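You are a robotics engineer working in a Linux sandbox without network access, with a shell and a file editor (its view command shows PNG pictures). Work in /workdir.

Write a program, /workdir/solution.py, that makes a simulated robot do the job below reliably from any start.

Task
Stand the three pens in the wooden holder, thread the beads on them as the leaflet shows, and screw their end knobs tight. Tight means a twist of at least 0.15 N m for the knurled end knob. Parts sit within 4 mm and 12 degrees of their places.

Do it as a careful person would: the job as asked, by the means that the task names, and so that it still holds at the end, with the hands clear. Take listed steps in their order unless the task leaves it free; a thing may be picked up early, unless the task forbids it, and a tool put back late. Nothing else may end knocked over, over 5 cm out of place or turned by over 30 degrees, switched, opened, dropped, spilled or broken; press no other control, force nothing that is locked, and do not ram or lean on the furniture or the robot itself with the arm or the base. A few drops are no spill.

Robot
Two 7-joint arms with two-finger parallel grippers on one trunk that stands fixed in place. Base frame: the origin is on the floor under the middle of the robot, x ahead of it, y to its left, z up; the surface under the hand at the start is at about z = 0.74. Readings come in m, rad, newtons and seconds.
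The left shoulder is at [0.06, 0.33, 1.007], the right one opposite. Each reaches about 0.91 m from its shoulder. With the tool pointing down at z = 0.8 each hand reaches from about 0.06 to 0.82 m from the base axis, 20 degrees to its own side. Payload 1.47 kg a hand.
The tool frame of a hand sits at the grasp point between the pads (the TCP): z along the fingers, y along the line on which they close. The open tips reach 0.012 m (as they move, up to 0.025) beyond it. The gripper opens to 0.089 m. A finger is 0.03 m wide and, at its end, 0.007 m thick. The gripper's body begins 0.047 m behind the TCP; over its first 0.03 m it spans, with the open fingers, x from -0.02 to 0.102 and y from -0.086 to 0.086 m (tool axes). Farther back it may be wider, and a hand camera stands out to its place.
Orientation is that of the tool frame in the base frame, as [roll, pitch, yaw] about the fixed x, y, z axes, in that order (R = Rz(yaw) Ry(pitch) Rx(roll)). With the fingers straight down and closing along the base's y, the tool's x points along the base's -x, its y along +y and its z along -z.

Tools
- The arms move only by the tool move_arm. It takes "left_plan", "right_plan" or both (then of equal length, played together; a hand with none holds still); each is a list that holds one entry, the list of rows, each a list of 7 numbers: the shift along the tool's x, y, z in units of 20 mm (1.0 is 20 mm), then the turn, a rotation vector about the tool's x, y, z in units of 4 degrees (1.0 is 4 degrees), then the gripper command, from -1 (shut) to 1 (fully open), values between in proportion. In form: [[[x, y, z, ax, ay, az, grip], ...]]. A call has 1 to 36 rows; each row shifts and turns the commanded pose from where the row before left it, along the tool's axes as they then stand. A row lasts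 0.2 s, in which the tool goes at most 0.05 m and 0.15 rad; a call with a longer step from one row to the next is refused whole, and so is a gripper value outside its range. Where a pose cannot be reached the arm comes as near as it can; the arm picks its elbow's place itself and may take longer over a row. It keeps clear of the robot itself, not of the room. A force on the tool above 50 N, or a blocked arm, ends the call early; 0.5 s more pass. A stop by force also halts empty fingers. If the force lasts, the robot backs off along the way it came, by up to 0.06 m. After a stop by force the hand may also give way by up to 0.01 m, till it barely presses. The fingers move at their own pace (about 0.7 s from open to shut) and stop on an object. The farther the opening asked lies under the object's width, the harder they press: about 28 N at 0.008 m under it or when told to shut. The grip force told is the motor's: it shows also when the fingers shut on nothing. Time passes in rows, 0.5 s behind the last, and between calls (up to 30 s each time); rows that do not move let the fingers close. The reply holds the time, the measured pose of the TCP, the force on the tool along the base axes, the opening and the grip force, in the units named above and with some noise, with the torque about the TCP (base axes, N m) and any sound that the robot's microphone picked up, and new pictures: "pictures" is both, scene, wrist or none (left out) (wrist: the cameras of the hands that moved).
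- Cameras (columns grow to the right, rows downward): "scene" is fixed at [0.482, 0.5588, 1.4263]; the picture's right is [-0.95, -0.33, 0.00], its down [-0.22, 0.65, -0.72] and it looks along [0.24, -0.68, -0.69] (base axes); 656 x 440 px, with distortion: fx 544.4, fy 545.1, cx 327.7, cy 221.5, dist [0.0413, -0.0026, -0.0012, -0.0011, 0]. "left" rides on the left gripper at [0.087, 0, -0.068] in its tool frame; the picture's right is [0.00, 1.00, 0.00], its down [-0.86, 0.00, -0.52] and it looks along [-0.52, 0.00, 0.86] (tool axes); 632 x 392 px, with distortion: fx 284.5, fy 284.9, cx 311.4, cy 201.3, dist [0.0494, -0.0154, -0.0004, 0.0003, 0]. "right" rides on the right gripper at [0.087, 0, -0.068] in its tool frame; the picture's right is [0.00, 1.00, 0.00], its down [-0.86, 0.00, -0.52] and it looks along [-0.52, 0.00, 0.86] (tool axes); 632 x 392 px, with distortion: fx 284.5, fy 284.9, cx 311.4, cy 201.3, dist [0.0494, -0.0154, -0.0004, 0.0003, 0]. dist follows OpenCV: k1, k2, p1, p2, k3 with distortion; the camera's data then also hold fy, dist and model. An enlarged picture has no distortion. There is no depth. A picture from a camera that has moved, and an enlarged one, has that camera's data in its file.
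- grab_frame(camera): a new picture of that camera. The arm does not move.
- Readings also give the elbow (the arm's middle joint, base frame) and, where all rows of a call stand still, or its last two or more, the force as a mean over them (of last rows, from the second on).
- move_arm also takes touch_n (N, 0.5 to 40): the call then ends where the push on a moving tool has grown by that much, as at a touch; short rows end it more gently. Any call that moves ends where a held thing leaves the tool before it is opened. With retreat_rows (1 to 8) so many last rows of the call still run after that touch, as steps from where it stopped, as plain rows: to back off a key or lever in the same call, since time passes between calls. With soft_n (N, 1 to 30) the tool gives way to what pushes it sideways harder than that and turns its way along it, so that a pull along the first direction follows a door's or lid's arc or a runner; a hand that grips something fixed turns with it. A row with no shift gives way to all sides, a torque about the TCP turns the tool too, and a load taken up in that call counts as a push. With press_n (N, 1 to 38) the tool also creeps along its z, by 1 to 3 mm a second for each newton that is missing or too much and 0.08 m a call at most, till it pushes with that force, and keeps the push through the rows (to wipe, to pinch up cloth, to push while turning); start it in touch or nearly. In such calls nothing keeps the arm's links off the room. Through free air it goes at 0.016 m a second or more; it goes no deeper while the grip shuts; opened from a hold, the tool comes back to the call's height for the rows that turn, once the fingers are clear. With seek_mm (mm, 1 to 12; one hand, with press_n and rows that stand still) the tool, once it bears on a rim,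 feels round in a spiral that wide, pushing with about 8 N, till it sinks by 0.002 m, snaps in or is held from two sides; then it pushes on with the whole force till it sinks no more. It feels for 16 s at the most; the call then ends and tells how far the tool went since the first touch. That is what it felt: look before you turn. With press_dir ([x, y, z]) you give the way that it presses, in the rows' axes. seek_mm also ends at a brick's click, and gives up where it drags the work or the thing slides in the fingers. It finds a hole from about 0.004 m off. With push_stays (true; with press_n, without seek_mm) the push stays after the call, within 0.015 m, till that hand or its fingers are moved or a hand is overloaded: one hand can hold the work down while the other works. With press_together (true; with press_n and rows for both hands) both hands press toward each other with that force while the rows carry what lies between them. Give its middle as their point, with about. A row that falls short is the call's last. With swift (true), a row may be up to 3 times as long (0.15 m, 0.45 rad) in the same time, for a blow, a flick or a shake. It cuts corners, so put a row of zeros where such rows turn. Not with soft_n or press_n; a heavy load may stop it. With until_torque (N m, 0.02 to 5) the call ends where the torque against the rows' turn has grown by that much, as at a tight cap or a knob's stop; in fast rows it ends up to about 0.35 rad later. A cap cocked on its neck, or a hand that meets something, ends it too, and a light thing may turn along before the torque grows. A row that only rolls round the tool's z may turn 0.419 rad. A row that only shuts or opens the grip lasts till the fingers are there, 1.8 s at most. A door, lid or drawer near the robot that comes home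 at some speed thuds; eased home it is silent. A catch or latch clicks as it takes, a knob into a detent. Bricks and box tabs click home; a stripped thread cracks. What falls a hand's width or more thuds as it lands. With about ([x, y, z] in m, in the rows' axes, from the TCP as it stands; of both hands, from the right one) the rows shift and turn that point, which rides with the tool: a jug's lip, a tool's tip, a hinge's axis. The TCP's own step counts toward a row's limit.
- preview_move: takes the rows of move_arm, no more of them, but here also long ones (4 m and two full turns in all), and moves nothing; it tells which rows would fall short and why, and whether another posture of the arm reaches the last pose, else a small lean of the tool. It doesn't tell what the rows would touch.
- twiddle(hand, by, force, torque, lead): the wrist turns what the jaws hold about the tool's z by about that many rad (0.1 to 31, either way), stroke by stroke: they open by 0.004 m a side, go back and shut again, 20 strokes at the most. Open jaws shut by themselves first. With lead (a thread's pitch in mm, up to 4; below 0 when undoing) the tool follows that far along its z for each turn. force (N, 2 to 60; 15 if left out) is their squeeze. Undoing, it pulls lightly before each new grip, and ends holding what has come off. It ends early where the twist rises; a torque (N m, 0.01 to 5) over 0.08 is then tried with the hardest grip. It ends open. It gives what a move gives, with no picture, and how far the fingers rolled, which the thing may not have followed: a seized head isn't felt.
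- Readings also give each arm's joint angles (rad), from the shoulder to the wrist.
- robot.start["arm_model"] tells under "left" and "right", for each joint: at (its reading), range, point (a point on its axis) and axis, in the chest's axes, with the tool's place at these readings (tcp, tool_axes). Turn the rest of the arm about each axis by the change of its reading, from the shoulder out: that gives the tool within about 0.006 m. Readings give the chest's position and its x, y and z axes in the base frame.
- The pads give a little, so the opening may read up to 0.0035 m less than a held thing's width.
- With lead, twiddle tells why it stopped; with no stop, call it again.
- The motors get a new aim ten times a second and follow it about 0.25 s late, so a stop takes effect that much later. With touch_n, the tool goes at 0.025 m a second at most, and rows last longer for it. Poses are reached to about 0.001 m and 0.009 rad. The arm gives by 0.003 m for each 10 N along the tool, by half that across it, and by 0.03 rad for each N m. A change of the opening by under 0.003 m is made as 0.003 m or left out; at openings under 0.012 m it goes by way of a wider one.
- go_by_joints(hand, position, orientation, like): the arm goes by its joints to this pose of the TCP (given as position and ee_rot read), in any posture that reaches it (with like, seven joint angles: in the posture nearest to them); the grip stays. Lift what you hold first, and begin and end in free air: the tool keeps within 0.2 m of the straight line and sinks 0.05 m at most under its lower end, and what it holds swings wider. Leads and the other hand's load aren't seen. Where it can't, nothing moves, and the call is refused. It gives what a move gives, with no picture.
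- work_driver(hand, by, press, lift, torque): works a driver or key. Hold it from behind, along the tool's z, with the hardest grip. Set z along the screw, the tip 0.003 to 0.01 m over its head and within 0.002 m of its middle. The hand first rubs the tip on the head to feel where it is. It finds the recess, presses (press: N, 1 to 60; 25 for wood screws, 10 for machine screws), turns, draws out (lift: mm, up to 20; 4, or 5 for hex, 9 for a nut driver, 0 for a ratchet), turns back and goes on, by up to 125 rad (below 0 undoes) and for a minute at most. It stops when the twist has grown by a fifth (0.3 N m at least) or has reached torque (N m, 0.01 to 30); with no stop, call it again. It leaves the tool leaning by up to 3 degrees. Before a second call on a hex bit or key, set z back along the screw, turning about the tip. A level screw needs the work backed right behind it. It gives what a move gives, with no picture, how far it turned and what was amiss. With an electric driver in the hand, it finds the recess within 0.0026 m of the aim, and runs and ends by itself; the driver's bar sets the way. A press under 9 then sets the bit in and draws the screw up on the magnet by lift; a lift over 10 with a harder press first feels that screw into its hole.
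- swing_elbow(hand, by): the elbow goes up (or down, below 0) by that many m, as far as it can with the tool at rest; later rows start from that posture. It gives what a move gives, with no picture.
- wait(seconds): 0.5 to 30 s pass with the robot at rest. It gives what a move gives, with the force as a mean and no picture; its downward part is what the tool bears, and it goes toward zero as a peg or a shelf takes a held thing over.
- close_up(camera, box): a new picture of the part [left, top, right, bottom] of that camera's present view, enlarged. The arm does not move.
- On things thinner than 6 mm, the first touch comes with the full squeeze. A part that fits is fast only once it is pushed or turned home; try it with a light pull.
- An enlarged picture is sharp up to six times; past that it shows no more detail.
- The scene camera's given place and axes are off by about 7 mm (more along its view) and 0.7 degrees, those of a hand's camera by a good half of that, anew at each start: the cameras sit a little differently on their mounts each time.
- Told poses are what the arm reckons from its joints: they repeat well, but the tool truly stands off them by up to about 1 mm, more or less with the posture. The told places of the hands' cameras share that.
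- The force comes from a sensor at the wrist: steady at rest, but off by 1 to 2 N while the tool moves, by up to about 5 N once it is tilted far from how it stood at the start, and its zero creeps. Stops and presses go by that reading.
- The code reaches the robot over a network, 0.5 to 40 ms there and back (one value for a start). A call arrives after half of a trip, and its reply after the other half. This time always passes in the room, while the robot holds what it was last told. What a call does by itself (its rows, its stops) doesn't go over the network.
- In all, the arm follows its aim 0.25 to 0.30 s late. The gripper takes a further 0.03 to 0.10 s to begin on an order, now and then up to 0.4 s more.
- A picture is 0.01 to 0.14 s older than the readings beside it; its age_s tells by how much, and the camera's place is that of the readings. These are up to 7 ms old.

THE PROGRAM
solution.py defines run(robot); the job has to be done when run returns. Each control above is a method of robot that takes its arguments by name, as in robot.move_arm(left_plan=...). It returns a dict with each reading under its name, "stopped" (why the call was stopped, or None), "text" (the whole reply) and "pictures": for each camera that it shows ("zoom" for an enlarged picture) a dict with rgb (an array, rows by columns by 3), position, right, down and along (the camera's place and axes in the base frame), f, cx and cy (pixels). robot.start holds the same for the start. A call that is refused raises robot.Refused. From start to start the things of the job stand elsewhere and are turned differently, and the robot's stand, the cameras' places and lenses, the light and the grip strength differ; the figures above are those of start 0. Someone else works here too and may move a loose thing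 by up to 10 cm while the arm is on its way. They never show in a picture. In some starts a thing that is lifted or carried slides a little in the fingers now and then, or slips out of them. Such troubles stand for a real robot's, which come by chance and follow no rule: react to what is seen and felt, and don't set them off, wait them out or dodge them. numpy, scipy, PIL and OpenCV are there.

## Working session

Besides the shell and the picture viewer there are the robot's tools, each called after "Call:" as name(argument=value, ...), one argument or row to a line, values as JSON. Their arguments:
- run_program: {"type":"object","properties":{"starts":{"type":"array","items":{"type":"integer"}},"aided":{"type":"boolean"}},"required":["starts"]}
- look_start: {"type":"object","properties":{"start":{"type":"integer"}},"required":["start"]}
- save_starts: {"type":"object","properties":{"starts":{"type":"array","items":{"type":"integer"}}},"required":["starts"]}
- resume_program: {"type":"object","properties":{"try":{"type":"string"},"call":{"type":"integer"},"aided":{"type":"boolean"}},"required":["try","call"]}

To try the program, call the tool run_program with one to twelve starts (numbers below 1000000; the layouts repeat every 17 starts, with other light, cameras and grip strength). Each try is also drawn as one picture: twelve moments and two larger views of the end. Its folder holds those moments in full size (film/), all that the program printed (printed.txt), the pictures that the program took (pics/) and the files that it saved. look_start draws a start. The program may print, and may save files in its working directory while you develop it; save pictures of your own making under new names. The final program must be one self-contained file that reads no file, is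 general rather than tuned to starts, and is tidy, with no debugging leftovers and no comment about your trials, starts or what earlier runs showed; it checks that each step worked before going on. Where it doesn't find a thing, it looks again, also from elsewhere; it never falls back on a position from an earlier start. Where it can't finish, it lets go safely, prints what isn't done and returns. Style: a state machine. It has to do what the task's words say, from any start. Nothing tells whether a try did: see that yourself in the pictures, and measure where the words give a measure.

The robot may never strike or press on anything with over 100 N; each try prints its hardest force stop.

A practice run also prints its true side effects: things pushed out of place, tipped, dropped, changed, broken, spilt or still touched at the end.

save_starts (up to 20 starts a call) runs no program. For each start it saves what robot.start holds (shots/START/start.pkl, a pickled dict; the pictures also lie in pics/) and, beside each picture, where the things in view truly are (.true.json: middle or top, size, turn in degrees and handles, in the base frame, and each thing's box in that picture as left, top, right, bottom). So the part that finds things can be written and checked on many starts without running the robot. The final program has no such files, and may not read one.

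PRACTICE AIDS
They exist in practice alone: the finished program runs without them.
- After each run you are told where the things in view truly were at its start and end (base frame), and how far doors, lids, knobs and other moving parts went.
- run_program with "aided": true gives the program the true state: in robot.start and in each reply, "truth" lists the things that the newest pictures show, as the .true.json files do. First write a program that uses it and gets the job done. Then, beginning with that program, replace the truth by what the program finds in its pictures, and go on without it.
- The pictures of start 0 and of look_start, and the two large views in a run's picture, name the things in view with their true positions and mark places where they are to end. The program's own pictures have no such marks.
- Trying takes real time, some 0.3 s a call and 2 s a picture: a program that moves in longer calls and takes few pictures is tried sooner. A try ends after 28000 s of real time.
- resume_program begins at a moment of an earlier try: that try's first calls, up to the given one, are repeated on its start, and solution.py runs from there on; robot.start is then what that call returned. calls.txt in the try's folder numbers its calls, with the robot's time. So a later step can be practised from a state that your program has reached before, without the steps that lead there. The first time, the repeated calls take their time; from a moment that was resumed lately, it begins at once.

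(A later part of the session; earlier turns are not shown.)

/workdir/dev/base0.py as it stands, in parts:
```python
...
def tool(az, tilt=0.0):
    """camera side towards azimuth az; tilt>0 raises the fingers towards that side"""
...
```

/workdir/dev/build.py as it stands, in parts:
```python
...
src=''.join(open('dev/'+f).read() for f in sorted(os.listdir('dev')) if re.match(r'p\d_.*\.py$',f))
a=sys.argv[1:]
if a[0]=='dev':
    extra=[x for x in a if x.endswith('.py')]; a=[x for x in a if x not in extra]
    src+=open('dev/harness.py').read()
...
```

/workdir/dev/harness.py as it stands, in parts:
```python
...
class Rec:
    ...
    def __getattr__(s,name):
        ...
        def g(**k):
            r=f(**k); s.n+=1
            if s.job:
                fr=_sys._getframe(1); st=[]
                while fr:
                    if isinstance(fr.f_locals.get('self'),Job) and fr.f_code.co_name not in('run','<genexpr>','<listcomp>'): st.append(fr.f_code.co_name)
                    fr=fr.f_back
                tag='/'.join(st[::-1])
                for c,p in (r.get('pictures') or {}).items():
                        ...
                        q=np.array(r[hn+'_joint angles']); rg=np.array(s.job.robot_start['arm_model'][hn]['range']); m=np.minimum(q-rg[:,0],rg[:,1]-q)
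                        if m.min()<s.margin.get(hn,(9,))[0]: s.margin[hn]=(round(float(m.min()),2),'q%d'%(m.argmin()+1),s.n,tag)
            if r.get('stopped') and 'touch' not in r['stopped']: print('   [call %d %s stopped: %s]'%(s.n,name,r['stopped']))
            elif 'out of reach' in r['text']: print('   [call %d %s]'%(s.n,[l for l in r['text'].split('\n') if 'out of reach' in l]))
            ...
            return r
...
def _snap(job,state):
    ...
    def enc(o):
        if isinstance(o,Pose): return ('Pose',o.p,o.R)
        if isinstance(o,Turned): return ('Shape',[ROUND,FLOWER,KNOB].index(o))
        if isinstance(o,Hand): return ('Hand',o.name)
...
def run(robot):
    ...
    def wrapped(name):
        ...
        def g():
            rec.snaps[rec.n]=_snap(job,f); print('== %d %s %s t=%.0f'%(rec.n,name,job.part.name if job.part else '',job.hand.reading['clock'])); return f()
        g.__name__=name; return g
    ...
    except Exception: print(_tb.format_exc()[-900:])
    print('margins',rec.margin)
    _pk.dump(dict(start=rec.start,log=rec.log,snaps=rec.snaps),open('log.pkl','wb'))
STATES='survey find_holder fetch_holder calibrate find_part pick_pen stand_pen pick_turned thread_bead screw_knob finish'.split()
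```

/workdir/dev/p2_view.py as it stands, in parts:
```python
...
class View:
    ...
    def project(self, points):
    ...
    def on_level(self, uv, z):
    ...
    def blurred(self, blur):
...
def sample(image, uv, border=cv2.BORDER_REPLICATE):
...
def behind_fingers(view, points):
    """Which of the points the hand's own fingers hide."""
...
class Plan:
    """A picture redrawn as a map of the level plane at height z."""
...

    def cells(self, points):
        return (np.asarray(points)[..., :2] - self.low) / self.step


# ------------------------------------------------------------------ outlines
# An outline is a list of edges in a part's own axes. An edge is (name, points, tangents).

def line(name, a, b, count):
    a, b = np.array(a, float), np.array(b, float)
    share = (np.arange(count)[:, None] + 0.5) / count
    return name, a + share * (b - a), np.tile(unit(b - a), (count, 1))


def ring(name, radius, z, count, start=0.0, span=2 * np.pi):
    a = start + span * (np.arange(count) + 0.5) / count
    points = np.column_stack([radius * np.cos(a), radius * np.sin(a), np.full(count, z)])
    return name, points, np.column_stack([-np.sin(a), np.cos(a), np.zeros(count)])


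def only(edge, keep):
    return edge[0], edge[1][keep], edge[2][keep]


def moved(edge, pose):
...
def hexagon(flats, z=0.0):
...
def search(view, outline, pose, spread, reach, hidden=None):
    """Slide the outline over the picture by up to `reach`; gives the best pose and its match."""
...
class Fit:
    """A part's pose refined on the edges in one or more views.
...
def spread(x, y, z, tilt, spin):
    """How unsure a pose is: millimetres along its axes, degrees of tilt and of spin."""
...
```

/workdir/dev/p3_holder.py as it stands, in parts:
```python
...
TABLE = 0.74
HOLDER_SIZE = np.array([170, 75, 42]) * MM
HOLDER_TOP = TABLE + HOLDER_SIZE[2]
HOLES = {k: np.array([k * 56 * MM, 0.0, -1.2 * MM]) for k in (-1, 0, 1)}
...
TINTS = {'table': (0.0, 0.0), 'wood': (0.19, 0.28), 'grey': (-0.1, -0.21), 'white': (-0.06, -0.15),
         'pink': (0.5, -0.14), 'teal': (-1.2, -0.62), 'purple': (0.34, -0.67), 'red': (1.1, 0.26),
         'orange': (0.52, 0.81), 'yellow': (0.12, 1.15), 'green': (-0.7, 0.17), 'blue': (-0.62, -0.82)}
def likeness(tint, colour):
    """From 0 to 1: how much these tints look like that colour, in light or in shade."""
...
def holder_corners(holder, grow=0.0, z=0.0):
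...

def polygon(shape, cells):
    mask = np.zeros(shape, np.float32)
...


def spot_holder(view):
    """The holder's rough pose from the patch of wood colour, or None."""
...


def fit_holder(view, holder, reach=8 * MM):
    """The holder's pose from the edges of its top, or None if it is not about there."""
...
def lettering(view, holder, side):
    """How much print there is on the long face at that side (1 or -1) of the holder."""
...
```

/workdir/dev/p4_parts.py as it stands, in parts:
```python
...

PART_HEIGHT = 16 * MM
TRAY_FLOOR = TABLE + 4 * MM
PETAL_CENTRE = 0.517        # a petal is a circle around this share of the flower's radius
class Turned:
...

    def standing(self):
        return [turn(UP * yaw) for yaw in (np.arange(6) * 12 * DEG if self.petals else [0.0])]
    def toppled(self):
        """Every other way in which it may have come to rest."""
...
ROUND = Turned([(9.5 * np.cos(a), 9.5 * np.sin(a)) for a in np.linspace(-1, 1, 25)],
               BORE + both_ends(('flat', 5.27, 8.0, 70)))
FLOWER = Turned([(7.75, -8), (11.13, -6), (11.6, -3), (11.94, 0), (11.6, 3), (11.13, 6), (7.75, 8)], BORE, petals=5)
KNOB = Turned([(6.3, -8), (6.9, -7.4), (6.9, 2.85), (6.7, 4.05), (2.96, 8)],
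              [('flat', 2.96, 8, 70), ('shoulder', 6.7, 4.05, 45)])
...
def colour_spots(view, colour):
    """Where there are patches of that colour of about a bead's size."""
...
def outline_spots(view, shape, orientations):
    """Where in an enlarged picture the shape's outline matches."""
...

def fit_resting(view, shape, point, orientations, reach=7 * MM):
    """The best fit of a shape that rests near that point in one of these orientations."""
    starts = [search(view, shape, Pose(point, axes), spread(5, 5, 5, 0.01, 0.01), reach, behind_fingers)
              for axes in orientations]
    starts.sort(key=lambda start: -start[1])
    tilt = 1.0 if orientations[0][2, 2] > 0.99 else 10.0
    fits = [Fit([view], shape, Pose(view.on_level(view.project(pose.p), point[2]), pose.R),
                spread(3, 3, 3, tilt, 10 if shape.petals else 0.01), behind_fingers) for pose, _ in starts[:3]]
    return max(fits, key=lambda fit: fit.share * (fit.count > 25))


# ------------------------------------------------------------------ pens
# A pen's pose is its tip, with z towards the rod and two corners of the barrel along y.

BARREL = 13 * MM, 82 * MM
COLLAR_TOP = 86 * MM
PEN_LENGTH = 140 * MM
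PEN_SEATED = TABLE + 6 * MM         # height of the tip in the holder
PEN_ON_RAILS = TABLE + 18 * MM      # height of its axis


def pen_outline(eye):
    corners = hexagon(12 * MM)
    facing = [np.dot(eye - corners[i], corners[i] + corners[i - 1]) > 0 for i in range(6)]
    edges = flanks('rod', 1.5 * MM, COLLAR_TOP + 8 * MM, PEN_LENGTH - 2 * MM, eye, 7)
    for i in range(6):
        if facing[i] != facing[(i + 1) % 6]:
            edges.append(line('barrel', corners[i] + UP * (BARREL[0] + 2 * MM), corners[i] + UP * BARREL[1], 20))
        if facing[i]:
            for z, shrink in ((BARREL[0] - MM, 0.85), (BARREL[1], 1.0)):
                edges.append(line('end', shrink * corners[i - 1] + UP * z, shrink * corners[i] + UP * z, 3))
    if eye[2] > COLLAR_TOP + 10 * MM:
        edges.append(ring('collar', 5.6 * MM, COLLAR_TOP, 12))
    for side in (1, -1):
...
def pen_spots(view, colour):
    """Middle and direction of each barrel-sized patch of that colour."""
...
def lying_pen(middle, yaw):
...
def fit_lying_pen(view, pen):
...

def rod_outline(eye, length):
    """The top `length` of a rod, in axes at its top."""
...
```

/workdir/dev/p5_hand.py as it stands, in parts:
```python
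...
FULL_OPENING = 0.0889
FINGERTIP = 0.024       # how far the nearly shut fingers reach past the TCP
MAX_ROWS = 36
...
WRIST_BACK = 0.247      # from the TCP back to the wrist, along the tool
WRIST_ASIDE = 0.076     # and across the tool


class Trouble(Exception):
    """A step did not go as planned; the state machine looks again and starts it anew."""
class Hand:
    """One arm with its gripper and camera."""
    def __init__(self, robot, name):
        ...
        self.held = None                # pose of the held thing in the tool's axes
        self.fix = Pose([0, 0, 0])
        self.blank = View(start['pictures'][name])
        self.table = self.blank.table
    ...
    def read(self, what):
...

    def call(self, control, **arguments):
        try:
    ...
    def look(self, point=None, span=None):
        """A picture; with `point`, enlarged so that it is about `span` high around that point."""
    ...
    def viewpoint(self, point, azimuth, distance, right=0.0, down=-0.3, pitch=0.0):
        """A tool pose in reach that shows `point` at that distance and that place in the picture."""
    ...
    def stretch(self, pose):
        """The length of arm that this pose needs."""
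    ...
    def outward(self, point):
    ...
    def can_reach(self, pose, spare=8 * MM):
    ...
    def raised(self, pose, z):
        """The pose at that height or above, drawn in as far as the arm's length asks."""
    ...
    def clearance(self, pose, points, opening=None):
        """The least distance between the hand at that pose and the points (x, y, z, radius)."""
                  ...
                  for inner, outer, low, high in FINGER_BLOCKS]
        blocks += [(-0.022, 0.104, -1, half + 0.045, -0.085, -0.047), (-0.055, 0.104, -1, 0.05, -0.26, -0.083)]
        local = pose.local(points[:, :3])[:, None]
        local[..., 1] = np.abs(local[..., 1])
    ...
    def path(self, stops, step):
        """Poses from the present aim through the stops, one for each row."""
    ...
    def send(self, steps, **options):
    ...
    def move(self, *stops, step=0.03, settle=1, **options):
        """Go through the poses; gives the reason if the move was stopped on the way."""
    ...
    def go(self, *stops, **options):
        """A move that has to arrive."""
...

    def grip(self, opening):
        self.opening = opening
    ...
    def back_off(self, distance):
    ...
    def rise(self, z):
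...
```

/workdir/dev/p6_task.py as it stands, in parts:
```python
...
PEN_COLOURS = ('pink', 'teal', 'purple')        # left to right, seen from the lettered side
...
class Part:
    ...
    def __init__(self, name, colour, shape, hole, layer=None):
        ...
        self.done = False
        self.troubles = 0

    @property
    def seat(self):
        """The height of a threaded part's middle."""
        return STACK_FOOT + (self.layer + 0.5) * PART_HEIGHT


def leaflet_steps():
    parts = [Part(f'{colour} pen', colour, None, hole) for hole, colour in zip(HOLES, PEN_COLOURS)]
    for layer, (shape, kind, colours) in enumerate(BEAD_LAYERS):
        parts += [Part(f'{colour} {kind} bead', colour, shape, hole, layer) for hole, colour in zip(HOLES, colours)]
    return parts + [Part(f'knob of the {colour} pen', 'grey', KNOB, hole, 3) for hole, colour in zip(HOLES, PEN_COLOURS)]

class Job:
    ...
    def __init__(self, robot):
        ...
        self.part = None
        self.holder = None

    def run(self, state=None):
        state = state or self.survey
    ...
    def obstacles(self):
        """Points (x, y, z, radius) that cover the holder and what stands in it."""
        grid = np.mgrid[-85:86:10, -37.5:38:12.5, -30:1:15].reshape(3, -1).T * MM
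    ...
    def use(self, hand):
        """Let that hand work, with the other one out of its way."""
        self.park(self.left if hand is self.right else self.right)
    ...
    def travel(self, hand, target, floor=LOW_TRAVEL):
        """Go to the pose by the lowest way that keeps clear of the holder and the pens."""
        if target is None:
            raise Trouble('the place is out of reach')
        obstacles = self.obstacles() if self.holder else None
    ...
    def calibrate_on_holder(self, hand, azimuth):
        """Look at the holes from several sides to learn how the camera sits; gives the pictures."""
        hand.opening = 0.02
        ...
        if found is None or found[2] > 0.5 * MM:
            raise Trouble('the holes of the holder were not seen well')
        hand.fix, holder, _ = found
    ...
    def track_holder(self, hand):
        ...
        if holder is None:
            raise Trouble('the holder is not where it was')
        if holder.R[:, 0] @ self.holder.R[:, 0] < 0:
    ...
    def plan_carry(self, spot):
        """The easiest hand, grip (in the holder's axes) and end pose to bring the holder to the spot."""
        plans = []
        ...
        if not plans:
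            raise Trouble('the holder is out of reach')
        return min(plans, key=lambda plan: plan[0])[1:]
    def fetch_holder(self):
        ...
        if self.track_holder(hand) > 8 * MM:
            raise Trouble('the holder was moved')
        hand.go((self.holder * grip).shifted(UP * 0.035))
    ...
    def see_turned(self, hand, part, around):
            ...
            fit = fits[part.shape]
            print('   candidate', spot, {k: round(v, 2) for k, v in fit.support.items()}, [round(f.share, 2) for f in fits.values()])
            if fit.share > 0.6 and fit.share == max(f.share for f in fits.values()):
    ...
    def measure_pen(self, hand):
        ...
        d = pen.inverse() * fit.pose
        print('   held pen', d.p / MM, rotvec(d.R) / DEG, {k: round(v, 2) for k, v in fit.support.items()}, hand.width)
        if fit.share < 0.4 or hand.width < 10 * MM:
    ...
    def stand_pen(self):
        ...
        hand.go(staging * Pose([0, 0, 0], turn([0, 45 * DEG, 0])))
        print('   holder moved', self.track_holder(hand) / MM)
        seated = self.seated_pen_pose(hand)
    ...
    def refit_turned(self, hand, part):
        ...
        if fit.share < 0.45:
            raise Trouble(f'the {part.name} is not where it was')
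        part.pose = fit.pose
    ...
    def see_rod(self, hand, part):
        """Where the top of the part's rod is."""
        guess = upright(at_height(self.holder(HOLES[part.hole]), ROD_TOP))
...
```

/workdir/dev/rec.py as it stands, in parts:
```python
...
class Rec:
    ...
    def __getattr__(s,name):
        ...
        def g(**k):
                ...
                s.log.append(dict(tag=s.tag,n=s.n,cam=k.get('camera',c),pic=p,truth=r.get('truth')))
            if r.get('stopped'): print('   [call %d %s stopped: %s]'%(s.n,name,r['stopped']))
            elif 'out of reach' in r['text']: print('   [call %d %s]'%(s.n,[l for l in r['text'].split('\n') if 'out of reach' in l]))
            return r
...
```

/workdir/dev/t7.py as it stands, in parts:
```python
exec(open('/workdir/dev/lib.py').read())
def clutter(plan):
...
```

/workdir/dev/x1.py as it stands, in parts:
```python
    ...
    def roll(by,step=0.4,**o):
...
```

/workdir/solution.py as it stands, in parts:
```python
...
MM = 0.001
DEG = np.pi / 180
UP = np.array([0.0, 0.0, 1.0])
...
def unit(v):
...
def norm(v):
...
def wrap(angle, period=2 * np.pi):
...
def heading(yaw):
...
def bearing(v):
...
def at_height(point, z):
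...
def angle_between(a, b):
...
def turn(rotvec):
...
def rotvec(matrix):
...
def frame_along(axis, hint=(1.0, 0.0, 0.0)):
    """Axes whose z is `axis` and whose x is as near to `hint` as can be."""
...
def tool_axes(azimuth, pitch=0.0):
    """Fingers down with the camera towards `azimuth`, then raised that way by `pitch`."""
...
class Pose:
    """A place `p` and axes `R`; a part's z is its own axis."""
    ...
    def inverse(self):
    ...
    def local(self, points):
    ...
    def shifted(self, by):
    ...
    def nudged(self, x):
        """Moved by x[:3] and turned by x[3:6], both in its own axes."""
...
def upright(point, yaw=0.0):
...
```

View /workdir/v/a.png

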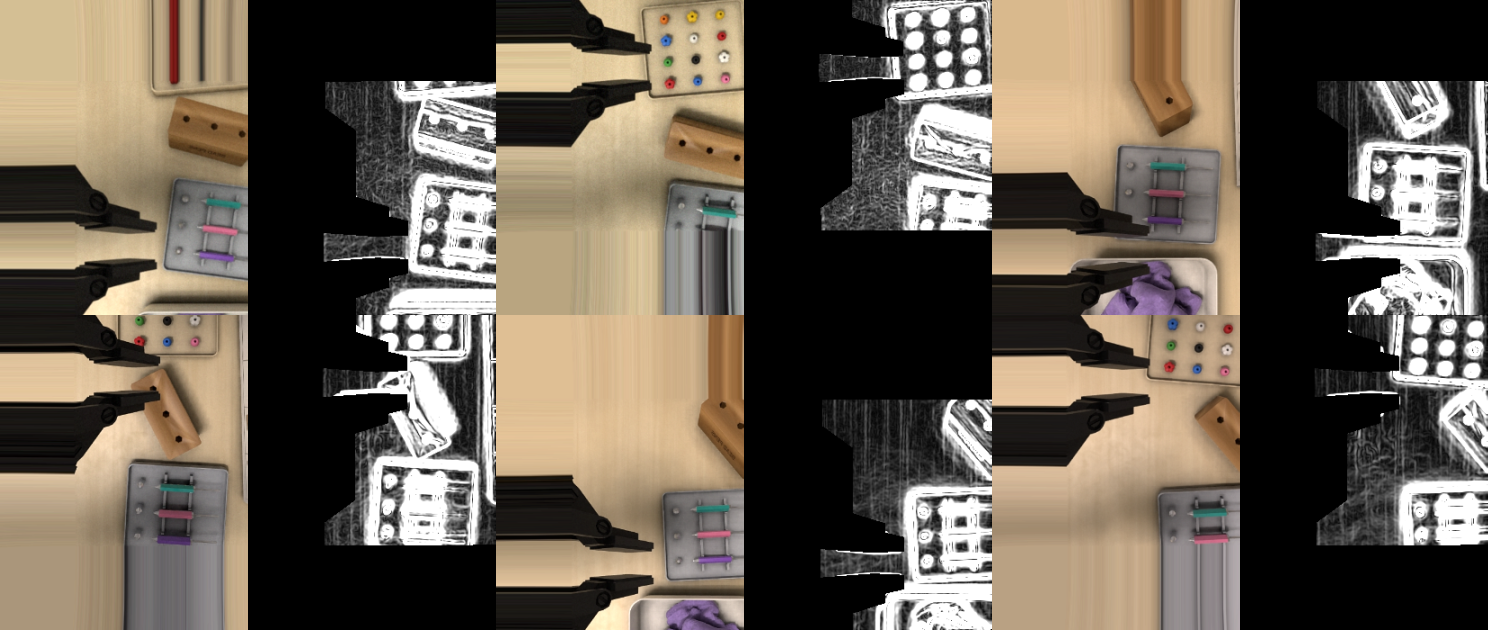

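```bash
cd /workdir && cp -r dev /tmp/dev_bak1 && python - <<'E'
s=open('dev/p2_view.py').read()
s=s.replace('''    def cells(self, points):
        return (np.asarray(points)[..., :2] - self.low) / self.step
''','''    def cells(self, points):
        return (np.asarray(points)[..., :2] - self.low) / self.step

    def covered(self, points):
        """The cells that a body with these corner points hides."""
        eye = self.view.eye
        return polygon(self.seen.shape, self.cells(eye + (points - eye) * (self.z - eye[2]) / (points - eye)[:, 2:])) > 0

    def edges(self):
        """The cells in which something other than a bare surface shows."""
        tint = cv2.GaussianBlur(self.tint, (0, 0), 0.8)
        slope = np.sqrt((cv2.Sobel(tint, cv2.CV_32F, 1, 0) ** 2 + cv2.Sobel(tint, cv2.CV_32F, 0, 1) ** 2).sum(-1)) / 8
        return (slope > 0.045) & self.seen

    def at(self, cell_map, points):
        return sample(cell_map.astype(np.float32), self.cells(points)[None], cv2.BORDER_CONSTANT)[0]


def polygon(shape, cells):
    mask = np.zeros(shape, np.float32)
    cv2.fillConvexPoly(mask, cv2.convexHull(np.round(cells * 8).astype(np.int32)), 1.0, cv2.LINE_8, 3)
    return mask
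''')
open('dev/p2_view.py','w').write(s)

s=open('dev/p3_holder.py').read()
i=s.index('def polygon'); j=s.index('def spot_holder')
s=s[:i]+s[j:]
open('dev/p3_holder.py','w').write(s)

s=open('dev/p5_hand.py').read()
s=s.replace('''        blocks += [(-0.022, 0.104, -1, half + 0.045, -0.085, -0.047), (-0.055, 0.104, -1, 0.05, -0.26, -0.083)]
''','''        blocks += [(-0.022, 0.022, -1, half + 0.045, -0.085, -0.047), CAMERA_BLOCK, BODY_BLOCK]
        if self.holding:
            blocks.append((-0.012, 0.012, -1, 0.012, 0.0, 0.03))
''')
s=s.replace('''WRIST_ASIDE = 0.076     # and across the tool
''','''WRIST_ASIDE = 0.076     # and across the tool
CAMERA_BLOCK = (0.0, 0.104, -1, 0.028, -0.1, -0.047)
BODY_BLOCK = (-0.055, 0.055, -1, 0.055, -0.26, -0.083)
''')
s=s.replace('''    def call(self, control''','''    @property
    def holding(self):
        return self.opening == 0 and self.width > 8 * MM

    def call(self, control''')
s=s.replace('''    def grip(self, opening):''','''    def roll(self, angle, step=0.4, **options):
        """Turn about the tool's own axis, clockwise from behind; gives the turn and why it ended early."""
        before = self.azimuth(self.aim)
        count = min(int(np.ceil(abs(angle) / step)), MAX_ROWS)
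        stopped = self.send([upright([0, 0, 0], angle / count)] * count, **options)
        self.aim = self.pose if stopped else self.aim * upright([0, 0, 0], angle)
        return before - self.azimuth(self.aim), stopped

    def lift_elbow(self, limit=0.43):
        """Swing the elbow back up once it has strayed out to the side or in to the trunk."""
        if not 0.2 < self.read('elbow')[1] * self.side < limit:
            was = self.read('elbow')  #DBG
            self.call('swing_elbow', hand=self.name, by=0.15)
            print('   elbow', self.name, was, self.read('elbow'), (self.pose.p - self.aim.p) / MM)  #DBG
            self.aim = self.pose

    def grip(self, opening):''')
open('dev/p5_hand.py','w').write(s)

s=open('dev/p4_parts.py').read()
i=s.index('def fit_resting'); j=s.index('# ------------------------------------------------------------------ pens')
s=s[:i]+'''def fit_resting(view, shape, point, orientations, reach=7 * MM):
    """The best fit of a shape that rests near that point in one of these orientations."""
    starts = [search(view, shape, Pose(point, axes), spread(5, 5, 5, 0.01, 0.01), reach, behind_fingers)
              for axes in orientations]
    starts.sort(key=lambda start: -start[1])
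    tilt = 1.0 if orientations[0][2, 2] > 0.99 else 10.0
    fits = [Fit([view], shape, Pose(view.on_level(view.project(pose.p), point[2]), pose.R),
                spread(3, 3, 3, tilt, 10 if shape.petals else 0.01), behind_fingers) for pose, _ in starts[:4]]
    return max(fits, key=lambda fit: fit.share * (fit.count > 25))


def colour_at(view, point):
    """The name of the colour of the bead at that point."""
    facing = Pose(point, frame_along(view.eye - point))
    points = np.vstack([ring('', radius * MM, 0.0, 16)[1] for radius in (4, 5.5, 7)])
    tint = np.median(view.tint(sample(view.blurred(1.1), view.project(facing(points))[None])[0]), 0)
    likes = {colour: float(likeness(tint, colour)) for colour in BEAD_COLOURS}
    print('      tint', tint, max(likes, key=likes.get), round(max(likes.values()), 2))  #DBG
    return max(likes, key=likes.get) if max(likes.values()) > 0.001 else None


def identify(view, shape, point):
    """The pose of the part near that point if it has that shape, be it standing or toppled."""
    rivals = (KNOB, ROUND) if shape is KNOB else (ROUND, FLOWER)
    fits = [(rival, fit_resting(view, rival, point, rival.standing())) for rival in rivals]
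    if max(fit.share for _, fit in fits) < 0.75:
        fits += [(rival, fit_resting(view, rival, point, rival.toppled())) for rival in rivals]
    best, fit = max(fits, key=lambda pair: pair[1].share)
    print('   candidate', point, [round(f.share, 2) for _, f in fits], fit.pose.p, fit.pose.axis)  #DBG
    return fit.pose if best is shape and fit.share > 0.55 else None


'''+s[j:]
s=s.replace('''PART_HEIGHT = 16 * MM
''','''BEAD_COLOURS = ('white', 'pink', 'red', 'orange', 'yellow', 'green', 'blue')
PART_HEIGHT = 16 * MM
''')
s=s.replace('''def rod_outline(eye, length):''','''def pen_colour(view, pen):
    """Which pen's colour the barrel has."""
    points = pen(np.outer(np.linspace(0.02, 0.075, 12), UP))
    tint = np.median(view.tint(sample(view.blurred(1.1), view.project(points)[None])[0]), 0)
    return min(PEN_COLOURS, key=lambda colour: norm(tint[1:] - TINTS[colour]))


def fit_standing_pen(view, pen):
    def hidden(view, points):
        return behind_fingers(view, points) | (points[:, 2] < HOLDER_TOP + 2 * MM)

    pose, _ = search(view, pen_outline, pen, spread(3, 3, 3, 0.01, 0.01), 5 * MM, hidden)
    return Fit([view], pen_outline, pose, spread(1.5, 1.5, 4, 1, 4), hidden, prior=pen)


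def rod_outline(eye, length):''')
s=s.replace('''BARREL = 13 * MM, 82 * MM
''','''PEN_COLOURS = ('pink', 'teal', 'purple')        # left to right, seen from the holder's lettered side
BARREL = 13 * MM, 82 * MM
''')
open('dev/p4_parts.py','w').write(s)

s=open('dev/build.py').read()
s=s.replace("a=sys.argv[1:]\n","a=sys.argv[1:]\nif a[0]=='final': src=''.join(l for l in src.splitlines(True) if '#DBG' not in l)\n")
open('dev/build.py','w').write(s)
E
rm dev/p6_task.py
cat > dev/p6_bench.py <<'E'


# ------------------------------------------------------------------ the leaflet

BEAD_LAYERS = ((ROUND, 'round', ('white', 'orange', 'green')),
               (FLOWER, 'flower', ('red', 'white', 'yellow')),
               (ROUND, 'round', ('yellow', 'blue', 'pink')))
ROD_TOP = PEN_SEATED + PEN_LENGTH
STACK_FOOT = PEN_SEATED + COLLAR_TOP


class Part:
    """One step of the leaflet: what goes into or onto which hole. A pen has no shape or layer."""

    def __init__(self, name, colour, hole, shape=None, layer=None):
        self.name, self.colour, self.hole, self.shape, self.layer = name, colour, hole, shape, layer
        self.pose = None            # where it was last seen lying
        self.view = None            # and the picture of that
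        self.near = None            # where to look for it first
        self.blocked = []           # azimuths at which the fingers met something beside it
        self.misses = 0             # how often it has missed its rod
        self.turned = 0.0           # how far a knob has been run down
        self.placed = False
        self.done = False

    @property
    def seat(self):
        """The height of a threaded part's middle."""
        return STACK_FOOT + (self.layer + 0.5) * PART_HEIGHT


def leaflet_steps():
    pens = list(zip(HOLES, PEN_COLOURS))
    parts = [Part(f'{colour} pen', colour, hole) for hole, colour in pens]
    for layer, (shape, kind, colours) in enumerate(BEAD_LAYERS):
        parts += [Part(f'{colour} {kind} bead', colour, hole, shape, layer) for hole, colour in zip(HOLES, colours)]
    return parts + [Part(f'knob of the {colour} pen', 'grey', hole, KNOB, 3) for hole, colour in pens]


# ------------------------------------------------------------------ the bench

WORK_SPOT = upright([0.415, 0.02, HOLDER_TOP], 16 * DEG)
LOW_TRAVEL = TABLE + 0.065
GRIP_DEPTH = 18 * MM        # how far past the TCP a bead's or knob's middle is held
OVERHEAD = 0.062            # with the hand this far back, its camera looks almost straight down on a thing
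PLAY = 5 * MM               # between an open finger and the thing


class Bench:
    """What the robot knows of the table, and how its hands look at it and get about on it."""

    def __init__(self, robot):
        self.left, self.right = self.hands = Hand(robot, 'left'), Hand(robot, 'right')
        self.hand = self.left
        self.parts = leaflet_steps()
        self.holder = None

    def other(self, hand):
        return self.left if hand is self.right else self.right

    @property
    def row(self):
        """The direction of the holder's row of holes, away from the robot."""
        return wrap(bearing(self.holder.R[:, 0]), np.pi)

    def on_axis(self, part, z):
        return at_height(self.holder(HOLES[part.hole]), z)

    # ---- getting about

    def obstacles(self):
        """Points (x, y, z, radius) that cover the holder and what stands in it."""
        grid = np.mgrid[-85:86:10, -37.5:38:12.5, -30:1:15].reshape(3, -1).T * MM
        points = [np.c_[self.holder(grid), np.zeros(len(grid))]]
        for part in self.parts:
            if part.placed and part.shape:
                points.append([[*self.on_axis(part, part.seat), part.shape.radius]])
            elif part.placed:
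                points.append([[*self.on_axis(part, z), 8 * MM if z < STACK_FOOT - 5 * MM else 3 * MM]
                               for z in np.arange(HOLDER_TOP, ROD_TOP, 5 * MM)])
        return np.vstack(points)

    def use(self, hand):
        """Let that hand work, with the other one out of its way."""
        self.park(self.other(hand))
        self.hand = hand

    def park(self, hand):
        spot = Pose([0.46, 0.34 * hand.side, 0.96], tool_axes(-25 * DEG * hand.side, 10 * DEG))
        if norm(hand.aim.p - spot.p) > 0.02:
            self.travel(hand, spot)

    def travel(self, hand, target, floor=LOW_TRAVEL):
        """Go to the pose by the lowest way that keeps clear of the holder and the pens."""
        if target is None:
            raise Trouble('the place is out of reach')
        hand.lift_elbow()
        obstacles = self.obstacles() if self.holder else None
        for z in np.arange(floor, 0.98, 0.015):
            stops = hand.raised(hand.aim, z), hand.raised(target, z), target
            if obstacles is None:
                break
            gaps = [hand.clearance(pose, obstacles) for pose in hand.path(stops, 0.012)]
            if min(gaps) >= min(gaps[0], gaps[-1], 0.022) - MM:
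                break
        hand.go(*stops)

    def come_sideways(self, hand, point, azimuth):
        """Go to the point with the fingers down, then raise them halfway towards the azimuth.

        Turning first and raising afterwards leaves the wrist above the hand, clear of the table.
        """
        self.travel(hand, Pose(point, tool_axes(azimuth)))
        hand.lift_elbow(0.38)
        hand.go(Pose(point, tool_axes(azimuth, 45 * DEG)))

    def clear_spot(self, hand, wanted, size, shifts):
        """The pose nearest to the wanted one at which a patch of that size is bare table."""
        self.travel(hand, hand.viewpoint(at_height(wanted.p, TABLE), 0.0, 0.34, down=-0.22, pitch=10 * DEG))
        plan = Plan(hand.look(), TABLE, wanted.p - 0.22, wanted.p + 0.22, 2 * MM)
        busy = plan.edges() | ~plan.seen
        holder = plan.covered(np.vstack([holder_corners(self.holder, 0.02, z) for z in (0, -HOLDER_SIZE[2])]))
        busy = busy & ~holder if wanted is WORK_SPOT else busy | holder
        room = cv2.distanceTransform((~busy).astype(np.uint8), cv2.DIST_L2, 3) * plan.step
        patch = np.mgrid[-0.5:0.5:21j, -0.5:0.5:11j, 0:1].reshape(3, -1).T * [*size[:2], 0]

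        def cost(shift):
            return norm(shift) + 20 * max(0.0, 0.014 - plan.at(room, wanted(patch) + shift).min())

        best = min((np.array([x, y, 0.0]) for x, y in itertools.product(*shifts)), key=cost)
        print('   spot', best, round(cost(best), 3), plan.at(room, wanted(patch) + best).min())  #DBG
        if plan.at(room, wanted(patch) + best).min() < 2 * MM:
            raise Trouble('there is no bare place on the table')
        return wanted.shifted(best)

    # ---- the holder

    def calibrate_on_holder(self, hand, azimuth):
        """Look at the holes from several sides to learn how the camera sits; gives the pictures."""
        hand.opening = 0.02
        views = []
        for turned, distance, right in ((0, 0.28, 0), (0, 0.17, 0.6), (0, 0.17, -0.6), (-80, 0.16, 0), (80, 0.16, 0)):
            pose = hand.viewpoint(self.holder.p, azimuth + turned * DEG, distance, right)
            if pose:
                self.travel(hand, pose)
                views.append(hand.look(self.holder.p, 0.14))
        found = calibrate(views, self.holder)
        print('   calibration', hand.name, len(views), found and (found[0].p / MM, rotvec(found[0].R) / DEG, found[1].p, round(found[2] / MM, 2)))  #DBG
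        if found is None or found[2] > 0.5 * MM:
            raise Trouble('the holes of the holder were not seen well')
        hand.fix, holder, _ = found
        self.holder = upright(at_height(holder.p, HOLDER_TOP), bearing(holder.R[:, 0]))
        for view in views:
            view.pose = view.told * hand.fix
        return views

    def accept_holder(self, holder):
        """Take the new pose, keeping which end is which; gives how far the holder has moved."""
        before = self.holder or holder
        if holder.R[:, 0] @ before.R[:, 0] < 0:
            holder = holder * upright([0, 0, 0], np.pi)
        self.holder = holder
        return np.abs(holder_corners(holder) - holder_corners(before)).max()

    def track_holder(self, hand, allowed=8 * MM):
        """Bring the holder's pose up to date from where the hand is."""
        view = hand.look()
        holder = fit_holder(view, self.holder)
        if holder is None:
            rough = spot_holder(view)
            holder = rough and fit_holder(view, rough, 15 * MM)
        if holder is None:
            self.holder_lost = True
            raise Trouble('the holder is not where it was')
        moved = self.accept_holder(holder)
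        if moved > 1.5 * MM: print('   holder moved', round(moved / MM, 1))  #DBG
        if moved > allowed:
            raise Trouble('the holder was moved')

    def holder_is_handy(self):
        off = np.abs(self.holder.p - WORK_SPOT.p)
        return off[0] < 0.05 and off[1] < 0.1 and abs(self.row - bearing(WORK_SPOT.R[:, 0])) < 8 * DEG

    def plan_carry(self, spot):
        """The easiest hand, grip (in the holder's axes) and end pose to bring the holder to the spot."""
        plans = []
        for hand, end, pitch, back, flip in itertools.product(
                self.hands, (0, np.pi), np.arange(0, 46, 15) * DEG, (0, 0.02, 0.04), (0, np.pi)):
            grip = Pose(-back * heading(end) - 7 * MM * UP, tool_axes(end, pitch))
            goal = spot * upright([0, 0, 0], flip)
            poses = [self.holder * grip, goal * grip]
            if all(hand.can_reach(pose.shifted(UP * lift)) for pose in poses for lift in (0, 0.06)):
                twists = [abs(hand.twist(pose)) for pose in poses]
                cost = pitch + 25 * back + 5 * hand.stretch(poses[0]) + 0.15 * sum(np.square(twists))
                plans.append((cost, hand, grip, goal))
        if not plans:
            raise Trouble('the holder is out of reach')
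        return min(plans, key=lambda plan: plan[0])[1:]

    # ---- finding parts

    def lookouts(self, part):
        """Hands and the points to look at: where the part should be, its tray, then the whole table."""
        hand = self.right if part.shape in (ROUND, FLOWER) else self.left
        if part.near is not None:
            yield self.left if part.near[1] > 0.05 else self.right if part.near[1] < -0.05 else hand, part.near
        for x, y in ((0.65, 0.2), (0.42, 0.14), (0.66, 0.0), (0.5, 0.0), (0.55, 0.38), (0.8, 0.2)):
            for who in (hand, self.other(hand)):
                yield who, np.array([x, y * who.side, TABLE])

    def hidden_by_pens(self, view, point):
        """Whether the picture shows a standing pen or its beads in front of that point."""
        ray = unit(point - view.eye)
        tops = self.obstacles()
        tops = tops[tops[:, 3] > 0]
        return bool(np.any(np.linalg.norm(np.cross(tops[:, :3] - view.eye, ray), axis=1) < tops[:, 3] + 2 * MM))

    def see_pen(self, hand, part):
        wide = hand.look()
        for middle, yaw in pen_spots(wide, part.colour):
            if self.hidden_by_pens(wide, middle):
                continue
            view = hand.look(middle, 0.19)
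            starts = [lying_pen(view.on_level(view.project(middle), z), yaw + half)
                      for half in (0, np.pi) for z in (PEN_ON_RAILS, TABLE + 7 * MM)]
            fit = max((fit_lying_pen(view, start) for start in starts), key=lambda fit: fit.share)
            print('   candidate', middle, fit.pose.p, fit.pose.axis, rounded(fit.support))  #DBG
            if (fit.support.get('barrel', 0) > 0.5 and fit.support.get('rod', 0) > 0.3
                    and pen_colour(view, fit.pose) == part.colour):
                return fit.pose, view
        return None, None

    def knob_spots(self, hand, around):
        for x, y in ((0, 0), (-0.07, -0.12), (-0.07, 0.12), (0.07, -0.12), (0.07, 0.12)):
            view = hand.look(around + [x, y, 0], 0.15)
            for orientations in (KNOB.standing(), KNOB.toppled()):
                yield from ((view, spot) for spot in outline_spots(view, KNOB, orientations)[:3])

    def see_turned(self, hand, part, around):
        if part.shape is KNOB:
            spots = self.knob_spots(hand, around)
        else:
            wide = hand.look()
            spots = ((wide, spot) for spot in colour_spots(wide, part.colour))
        tried = []
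        for source, spot in spots:
            if self.hidden_by_pens(source, spot) or any(norm(spot - old) < 5 * MM for old in tried):
                continue
            tried.append(spot)
            view = hand.look(spot, 0.08)
            pose = identify(view, part.shape, spot)
            if pose and (part.shape is KNOB or colour_at(view, pose.p) == part.colour):
                return pose, view
        return None, None

    # ---- planning grasps

    def pen_grasp(self, hand, pen, backwards=False):
        """The tool pose on a lying pen, or None. It leans so that the wrist is high once the pen is upright."""
        on_rails = pen([0, 0, 0.05])[2] > PEN_ON_RAILS - 4 * MM
        along, depth, most = (55 * MM, 15 * MM, 12) if on_rails else (66 * MM, 20 * MM, 2)
        way = -pen.axis if backwards else pen.axis
        obstacles = self.obstacles()
        for lean in np.arange(most, -2, -1) * DEG:
            axes = tool_axes(bearing(way), np.arcsin(way[2]) - lean)
            grasp = Pose(pen([0, 0, along]) - axes[:, 2] * depth, axes)
            if hand.can_reach(grasp, 3 * MM) and hand.clearance(grasp, obstacles, 0.026) > 2 * MM:
                return grasp
        return None

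    def turned_grasp(self, hand, part):
        """The best tool pose on a bead or knob, or None. A toppled one is taken by the fingers' corners."""
        pose, radius = part.pose, part.shape.radius
        usual = hand.outward(pose.p) / 2
        if pose.axis[2] > 0.9:
            azimuths = bearing(pose.R[:, 0]) + (18 + np.arange(10) * 36) * DEG
            azimuths = azimuths if part.shape.petals else usual + np.arange(24) * 15 * DEG
            ways = itertools.product(azimuths, (0.0, 9 * MM, -9 * MM), np.array([0, 10, -10, 20]) * DEG)
        elif pose.axis[2] < -0.9:
            ways = itertools.product(usual + np.arange(12) * 30 * DEG, [-10 * MM], [0.0])
        else:
            ends = (1, -1) if part.shape is not KNOB and pose.axis[2] < 0.35 else (1,)
            ways = [(bearing(end * pose.axis), -10 * MM, 0.0) for end in ends]
        plan = Plan(part.view, pose.p[2], pose.p - 0.04, pose.p + 0.04)
        busy = plan.edges() & ~plan.covered(pose(1.25 * part.shape.surface[::23]))
        ends = np.array([[x, side * (radius + PLAY + y), FINGERTIP] for x in np.linspace(-16, 16, 17) * MM
                         for y in np.linspace(-1, 9, 6) * MM for side in (1, -1)])
        floor = pose(part.shape.surface)[:, 2].min() + 2 * MM
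        obstacles, best = self.obstacles(), (np.inf, None)
        for azimuth, aside, pitch in ways:
            axes = tool_axes(azimuth, pitch)
            grasp = Pose(pose.p - axes @ [aside, 0, GRIP_DEPTH], axes)
            lift = max(0.0, floor - grasp(ends)[:, 2].min())
            grasp = grasp * Pose([0, 0, -lift])
            cost = (0.25 * abs(wrap(azimuth - usual)) + 60 * abs(aside) + 4 * abs(pitch)
                    + 5 * plan.at(busy, grasp(ends)).mean()
                    + 2 * sum(abs(wrap(azimuth - old, np.pi)) < 25 * DEG for old in part.blocked))
            if (cost < best[0] and lift < 4 * MM and hand.can_reach(grasp)
                    and hand.clearance(grasp, obstacles, 2 * (radius + PLAY)) > 2 * MM):
                best = cost, grasp
        return best[1]

    def grasp_for(self, hand, part):
        if part.shape:
            return self.turned_grasp(hand, part)
        return self.pen_grasp(hand, part.pose) or self.pen_grasp(hand, part.pose, backwards=True)

    # ---- measuring

    def refit_pen(self, hand, part):
        fit = fit_lying_pen(hand.look(part.pose([0, 0, 0.065]), 0.15), part.pose)
        print('   pen', (fit.pose.p - part.pose.p) / MM, rounded(fit.support))  #DBG
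        if fit.support.get('barrel', 0) < 0.5:
            raise Trouble(f'the {part.name} is not where it was')
        part.pose = fit.pose

    def refit_turned(self, hand, part, earlier=None):
        """Bring a lying part's pose up to date, with an earlier picture for its height; gives the picture."""
        view = hand.look(part.pose.p, 0.04)
        standing = part.pose.axis[2] > 0.9
        fit = fit_resting(view, part.shape, part.pose.p, [part.pose.R], 4 * MM if earlier else 8 * MM)
        if earlier:
            fit = Fit([earlier, view], part.shape, fit.pose,
                      spread(2, 2, 2, 0.2 if standing else 5, 5 if part.shape.petals else 0.01), behind_fingers,
                      reaches=(12, 7, 4, 3, 2))
        print('   part', (fit.pose.p - part.pose.p) / MM, fit.pose.p / MM, rounded(fit.support))  #DBG
        if fit.share < 0.45:
            raise Trouble(f'the {part.name} is not where it was')
        part.pose = upright(fit.pose.p, bearing(fit.pose.R[:, 0])) if standing else fit.pose
        return view

    def measure_pen(self, hand, part):
        """Bring up to date how the pen lies in the fingers."""
        view = hand.look()
        was = view.tool * hand.held
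        starts = [search(view, pen_outline, was.nudged([0, 0, 0, 0, 0, spin]), spread(3, 0.5, 6, 0.01, 0.01),
                         12 * MM, behind_fingers)[0] for spin in (0.0, 30 * DEG)]
        unsure = [2 * MM, MM, 5 * MM, 0.5 * DEG, 5 * DEG, 2 * DEG]
        fit = Fit([view], pen_outline, starts[hand.width < 12.4 * MM], unsure, behind_fingers, reaches=(10, 7, 4, 3, 2))
        d = was.inverse() * fit.pose  #DBG
        print('   held pen', d.p / MM, rotvec(d.R) / DEG, rounded(fit.support), hand.width)  #DBG
        if fit.share < 0.4 or not hand.holding:
            hand.unsure = True
            raise Trouble(f'the {part.name} has slid in the fingers')
        hand.held = view.tool.inverse() * fit.pose

    def measure_turned(self, hand, part):
        """Bring up to date how the bead or knob sits in the fingers."""
        view = hand.look(hand.pose(hand.held.p), 0.04)
        was = view.tool * hand.held
        fits = []
        for tilt in np.array([0, 12, -12, 25, -25]) * DEG:
            start = Pose(was.p, turn(tilt * view.tool.R[:, 1]) @ was.R)
            pose, _ = search(view, part.shape, start, spread(2, 2, 3, 0.01, 0.01), 8 * MM, behind_fingers)
            fits.append(Fit([view], part.shape, pose, spread(1.5, 1.5, 3, 4, 5 if part.shape.petals else 0.01),
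                            behind_fingers))
            if fits[-1].share > 0.72:
                break
        fit = max(fits, key=lambda fit: fit.share)
        held = view.tool.inverse() * fit.pose
        print('   held', held.p / MM, hand.held.p / MM, held.axis, [round(f.share, 2) for f in fits], hand.width)  #DBG
        if fit.share < 0.4 or not hand.holding:
            hand.unsure = True
            raise Trouble(f'the {part.name} has slid in the fingers')
        # One picture tells the direction well and the distance poorly, so the least slide is assumed.
        ray = unit(held.p - view.tool.local(view.eye))
        slid = (held.p - hand.held.p) * [1, 0, 1]
        doubt = 1 / (1 + (0.3 + norm(np.cross(slid, ray)) / MM) ** 2)
        tilted = angle_between(held.axis, hand.held.axis) > 3.5 * DEG
        hand.held = Pose(held.p - doubt * (slid @ ray) * ray, held.R if tilted else hand.held.R)

    def see_rod(self, hand, part):
        """Where the top of the part's rod is."""
        guess = upright(self.on_axis(part, ROD_TOP))
        view = hand.look(guess.p, 0.03)

        def outline(eye):
            return rod_outline(eye, min(ROD_TOP - part.seat + PART_HEIGHT / 2, 15 * MM))

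        pose, _ = search(view, outline, guess, spread(3, 3, 0.01, 0.01, 0.01), 5 * MM)
        fit = Fit([view], outline, pose, spread(1, 1, 0.1, 1, 0.01), reaches=(4, 3, 2))
        print('   rod', (fit.pose.p - guess.p) / MM, rounded(fit.support))  #DBG
        if fit.share < 0.4:
            raise Trouble('the rod is not in sight')
        return fit.pose.p

    def see_standing(self, hand, part):
        """The pose of the pen that stands in the part's hole, or None."""
        pen = Pose(self.on_axis(part, PEN_SEATED), self.holder.R)
        fit = fit_standing_pen(hand.look(pen([0, 0, 0.085]), 0.13), pen)
        print('   standing', (fit.pose.p - pen.p) / MM, fit.pose.axis, rounded(fit.support))  #DBG
        return fit.pose if fit.support.get('barrel', 0) > 0.45 and abs(fit.pose.p[2] - PEN_SEATED) < 8 * MM else None

    def see_threaded(self, hand, part):
        """The pose of the bead or knob on its rod, or None."""
        seat = self.on_axis(part, part.seat)
        fit = fit_resting(hand.look(seat, 0.045), part.shape, seat, part.shape.standing(), 6 * MM)
        print('   threaded', (fit.pose.p - seat) / MM, rounded(fit.support))  #DBG
        return fit.pose if fit.share > 0.5 and norm(fit.pose.p - seat) < 8 * MM else None
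E
cat > dev/p7_job.py <<'E'


# ------------------------------------------------------------------ the job

TOUCH = 4.0                 # N
THREAD_PITCH = 0.5 * MM
THREAD_TRAVEL = 3 * MM      # from where a knob's thread takes to where it meets the beads
SNUG = 0.05                 # N m
TIGHT = 0.22                # N m, with a margin over the 0.15 that is asked
SWING = 150 * DEG           # how far the wrist turns to each side
BARREL_GRIP = HOLDER_TOP + 0.03
NUDGES = np.array([[0, 0, 0], [0, 0, 0], [1, 0, 0], [-1, 0, 0], [0, 1, 0], [0, -1, 0]]) * 1.3 * MM
MOST_TROUBLES = 9           # for one step


class Job(Bench):
    """The state machine. Each state is a method that gives the next state or raises Trouble."""

    def __init__(self, robot):
        super().__init__(robot)
        self.part = None
        self.ready = False          # the holder is at the work spot and both cameras are calibrated
        self.holder_lost = False
        self.troubles = 0

    def run(self, state=None):
        state = state or self.survey
        while state:
            try:
                state = state()
            except Trouble as trouble:
                print(f'Trouble: {trouble}.')
                self.troubles += 1
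                state = self.recover if self.troubles <= MOST_TROUBLES else self.give_up

    # ---- the holder

    def survey(self):
        """Look over the table and learn its colour in each camera."""
        for hand in self.hands:
            hand.opening = 0.02
            hand.go(Pose([0.44, 0.22 * hand.side, 1.0], tool_axes(-hand.side * 90 * DEG)),
                    Pose([0.54, 0.2 * hand.side, 0.99], tool_axes(0, 25 * DEG)))
            view = hand.look()
            patch = np.mgrid[0.36:0.5:0.01, -0.3:0.3:0.01, TABLE:1].reshape(3, -1).T
            hand.table = np.median(view.colours(patch[~behind_fingers(view, patch)]), 0)
        return self.find_holder

    def find_holder(self):
        for x, pitch in ((0.58, 31), (0.42, 15), (0.6, 45)):
            for hand in (self.right, self.left):
                self.use(hand)
                self.travel(hand, Pose([x, 0.08 * hand.side, 0.99], tool_axes(0, pitch * DEG)), 0.95)
                holder = spot_holder(hand.look())
                if holder:
                    self.accept_holder(holder)
                    self.holder_lost = False
                    if self.ready:
                        self.track_holder(hand, np.inf)
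                    return self.next_part if self.ready else self.fetch_holder
        raise Trouble('the holder is not in sight')

    def fetch_holder(self):
        """Set the holder down near the robot, where both hands reach it from above and from the side."""
        if self.holder_is_handy():
            return self.calibrate
        spot = self.clear_spot(self.hand, WORK_SPOT, HOLDER_SIZE,
                               (np.arange(-15, 11, 5) * MM, np.arange(-70, 71, 10) * MM))
        hand, grip, goal = self.plan_carry(spot)
        self.use(hand)
        self.calibrate_on_holder(hand, hand.outward(self.holder.p))
        hand.opening = FULL_OPENING
        self.travel(hand, (self.holder * grip).shifted(UP * 0.055))
        self.track_holder(hand)
        hand.go((self.holder * grip).shifted(UP * 0.035))
        hand.go(self.holder * grip, step=0.005, touch_n=8)
        hand.grip(0)
        if abs(hand.width - HOLDER_SIZE[1]) > 4 * MM:
            raise Trouble('the holder is not in the fingers')
        lift = UP * 0.03
        between = Pose(0.3 * self.holder.p + 0.7 * goal.p, self.holder.R)
        hand.go(hand.aim.shifted(lift), step=0.006)
        hand.go((between * grip).shifted(lift), (goal * grip).shifted(lift), step=0.02)
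        hand.move((goal * grip).shifted(-3 * MM * UP), step=0.004, touch_n=TOUCH + 2)
        hand.grip(FULL_OPENING)
        hand.rise(HOLDER_TOP + 0.06)
        self.holder = goal
        self.track_holder(hand, np.inf)
        if not self.holder_is_handy():
            raise Trouble('the holder has not come to the work spot')
        return self.calibrate

    def calibrate(self):
        """Calibrate both cameras at the work spot and tell the holder's front by its lettering."""
        ink = {1: 0.0, -1: 0.0}
        for hand in (self.hand, self.other(self.hand)):
            self.use(hand)
            for view in self.calibrate_on_holder(hand, self.row):
                aside = self.holder.local(view.eye)[1]
                if abs(aside) > 0.08:
                    side = int(np.sign(aside))
                    ink[side] = max(ink[side], lettering(view, self.holder, side))
        print('   ink', ink)  #DBG
        if max(ink.values()) < 1.5 * min(ink.values()):
            raise Trouble('the lettering of the holder was not seen')
        if ink[1] > ink[-1]:
            self.holder = self.holder * upright([0, 0, 0], np.pi)
        # The pens go in from the near end on, so that the hand never passes one that stands.
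        self.parts[:3] = sorted(self.parts[:3], key=lambda pen: self.on_axis(pen, TABLE)[0])
        self.ready, self.troubles = True, 0
        return self.next_part

    # ---- fetching a part

    def next_part(self):
        part = next((part for part in self.parts if not part.done), None)
        if part is not self.part:
            self.part, self.troubles = part, 0
        if part is None:
            return self.finish
        if not self.parts[0].placed and not self.holder_is_handy():
            self.ready = False
            return self.fetch_holder
        if self.hand.held:
            return self.after_pick()
        return self.check_part if part.placed else self.find_part

    def find_part(self):
        part = self.part
        for hand, point in self.lookouts(part):
            pitch = 15 * DEG if point[0] > 0.55 else 5 * DEG
            pose = hand.viewpoint(at_height(point, TABLE), hand.outward(point) / 2, 0.30, down=-0.2, pitch=pitch)
            if pose is None:
                continue
            self.use(hand)
            hand.opening = 0.02
            self.travel(hand, pose)
            part.pose, part.view = self.see_turned(hand, part, point) if part.shape else self.see_pen(hand, part)
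            if part.pose:
                if part.shape in (ROUND, FLOWER) and part.pose.axis[2] < 0:
                    part.pose = part.pose * Pose([0, 0, 0], turn([np.pi, 0, 0]))
                part.near = part.pose.p if part.shape else part.pose([0, 0, 0.06])
                for taker in (hand, self.other(hand)) if part.shape else self.hands:
                    if self.grasp_for(taker, part):
                        self.use(taker)
                        return self.pick_turned if part.shape else self.pick_pen
                raise Trouble(f'the {part.name} cannot be reached')
        raise Trouble(f'the {part.name} is not in sight')

    def pick_pen(self):
        hand, part = self.hand, self.part
        hand.opening = 0.026
        self.travel(hand, hand.raised(self.grasp_for(hand, part), part.pose.p[2] + 0.04))
        self.refit_pen(hand, part)
        grasp = self.grasp_for(hand, part)
        if grasp is None:
            raise Trouble(f'the {part.name} cannot be reached')
        hand.go(grasp.shifted(UP * 0.02))
        hand.go(grasp, step=0.004, touch_n=TOUCH + 2)
        self.refit_pen(hand, part)
        hand.grip(0)
        if not 10.5 * MM < hand.width < 15 * MM:
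            raise Trouble(f'the {part.name} is not in the fingers')
        held = hand.pose.inverse() * part.pose
        hand.held = Pose(held.p * [1, 0, 1], frame_along(held.axis * [1, 0, 1], [0, 0, -1]))
        for knob in self.parts:
            if knob.shape is KNOB and knob.hole == part.hole and knob.near is None:
                knob.near = part.pose([0, 0, -0.035])
        hand.rise(LOW_TRAVEL + 0.01)
        return self.after_pick()

    def pick_turned(self):
        hand, part = self.hand, self.part
        hand.opening = 2 * (part.shape.radius + PLAY)
        grip = self.turned_grasp(hand, part).shifted(-part.pose.p)
        azimuth, obstacles = hand.azimuth(grip.shifted(part.pose.p)), self.obstacles()
        print('   grasp', hand.name, round(azimuth / DEG), grip.local([0, 0, 0]) / MM, grip.axis)  #DBG
        overheads = [grip.shifted(part.pose.p - OVERHEAD * heading(azimuth) + UP * z) for z in (0.035, 0.09, 0.17)]
        self.travel(hand, next((pose for pose in overheads
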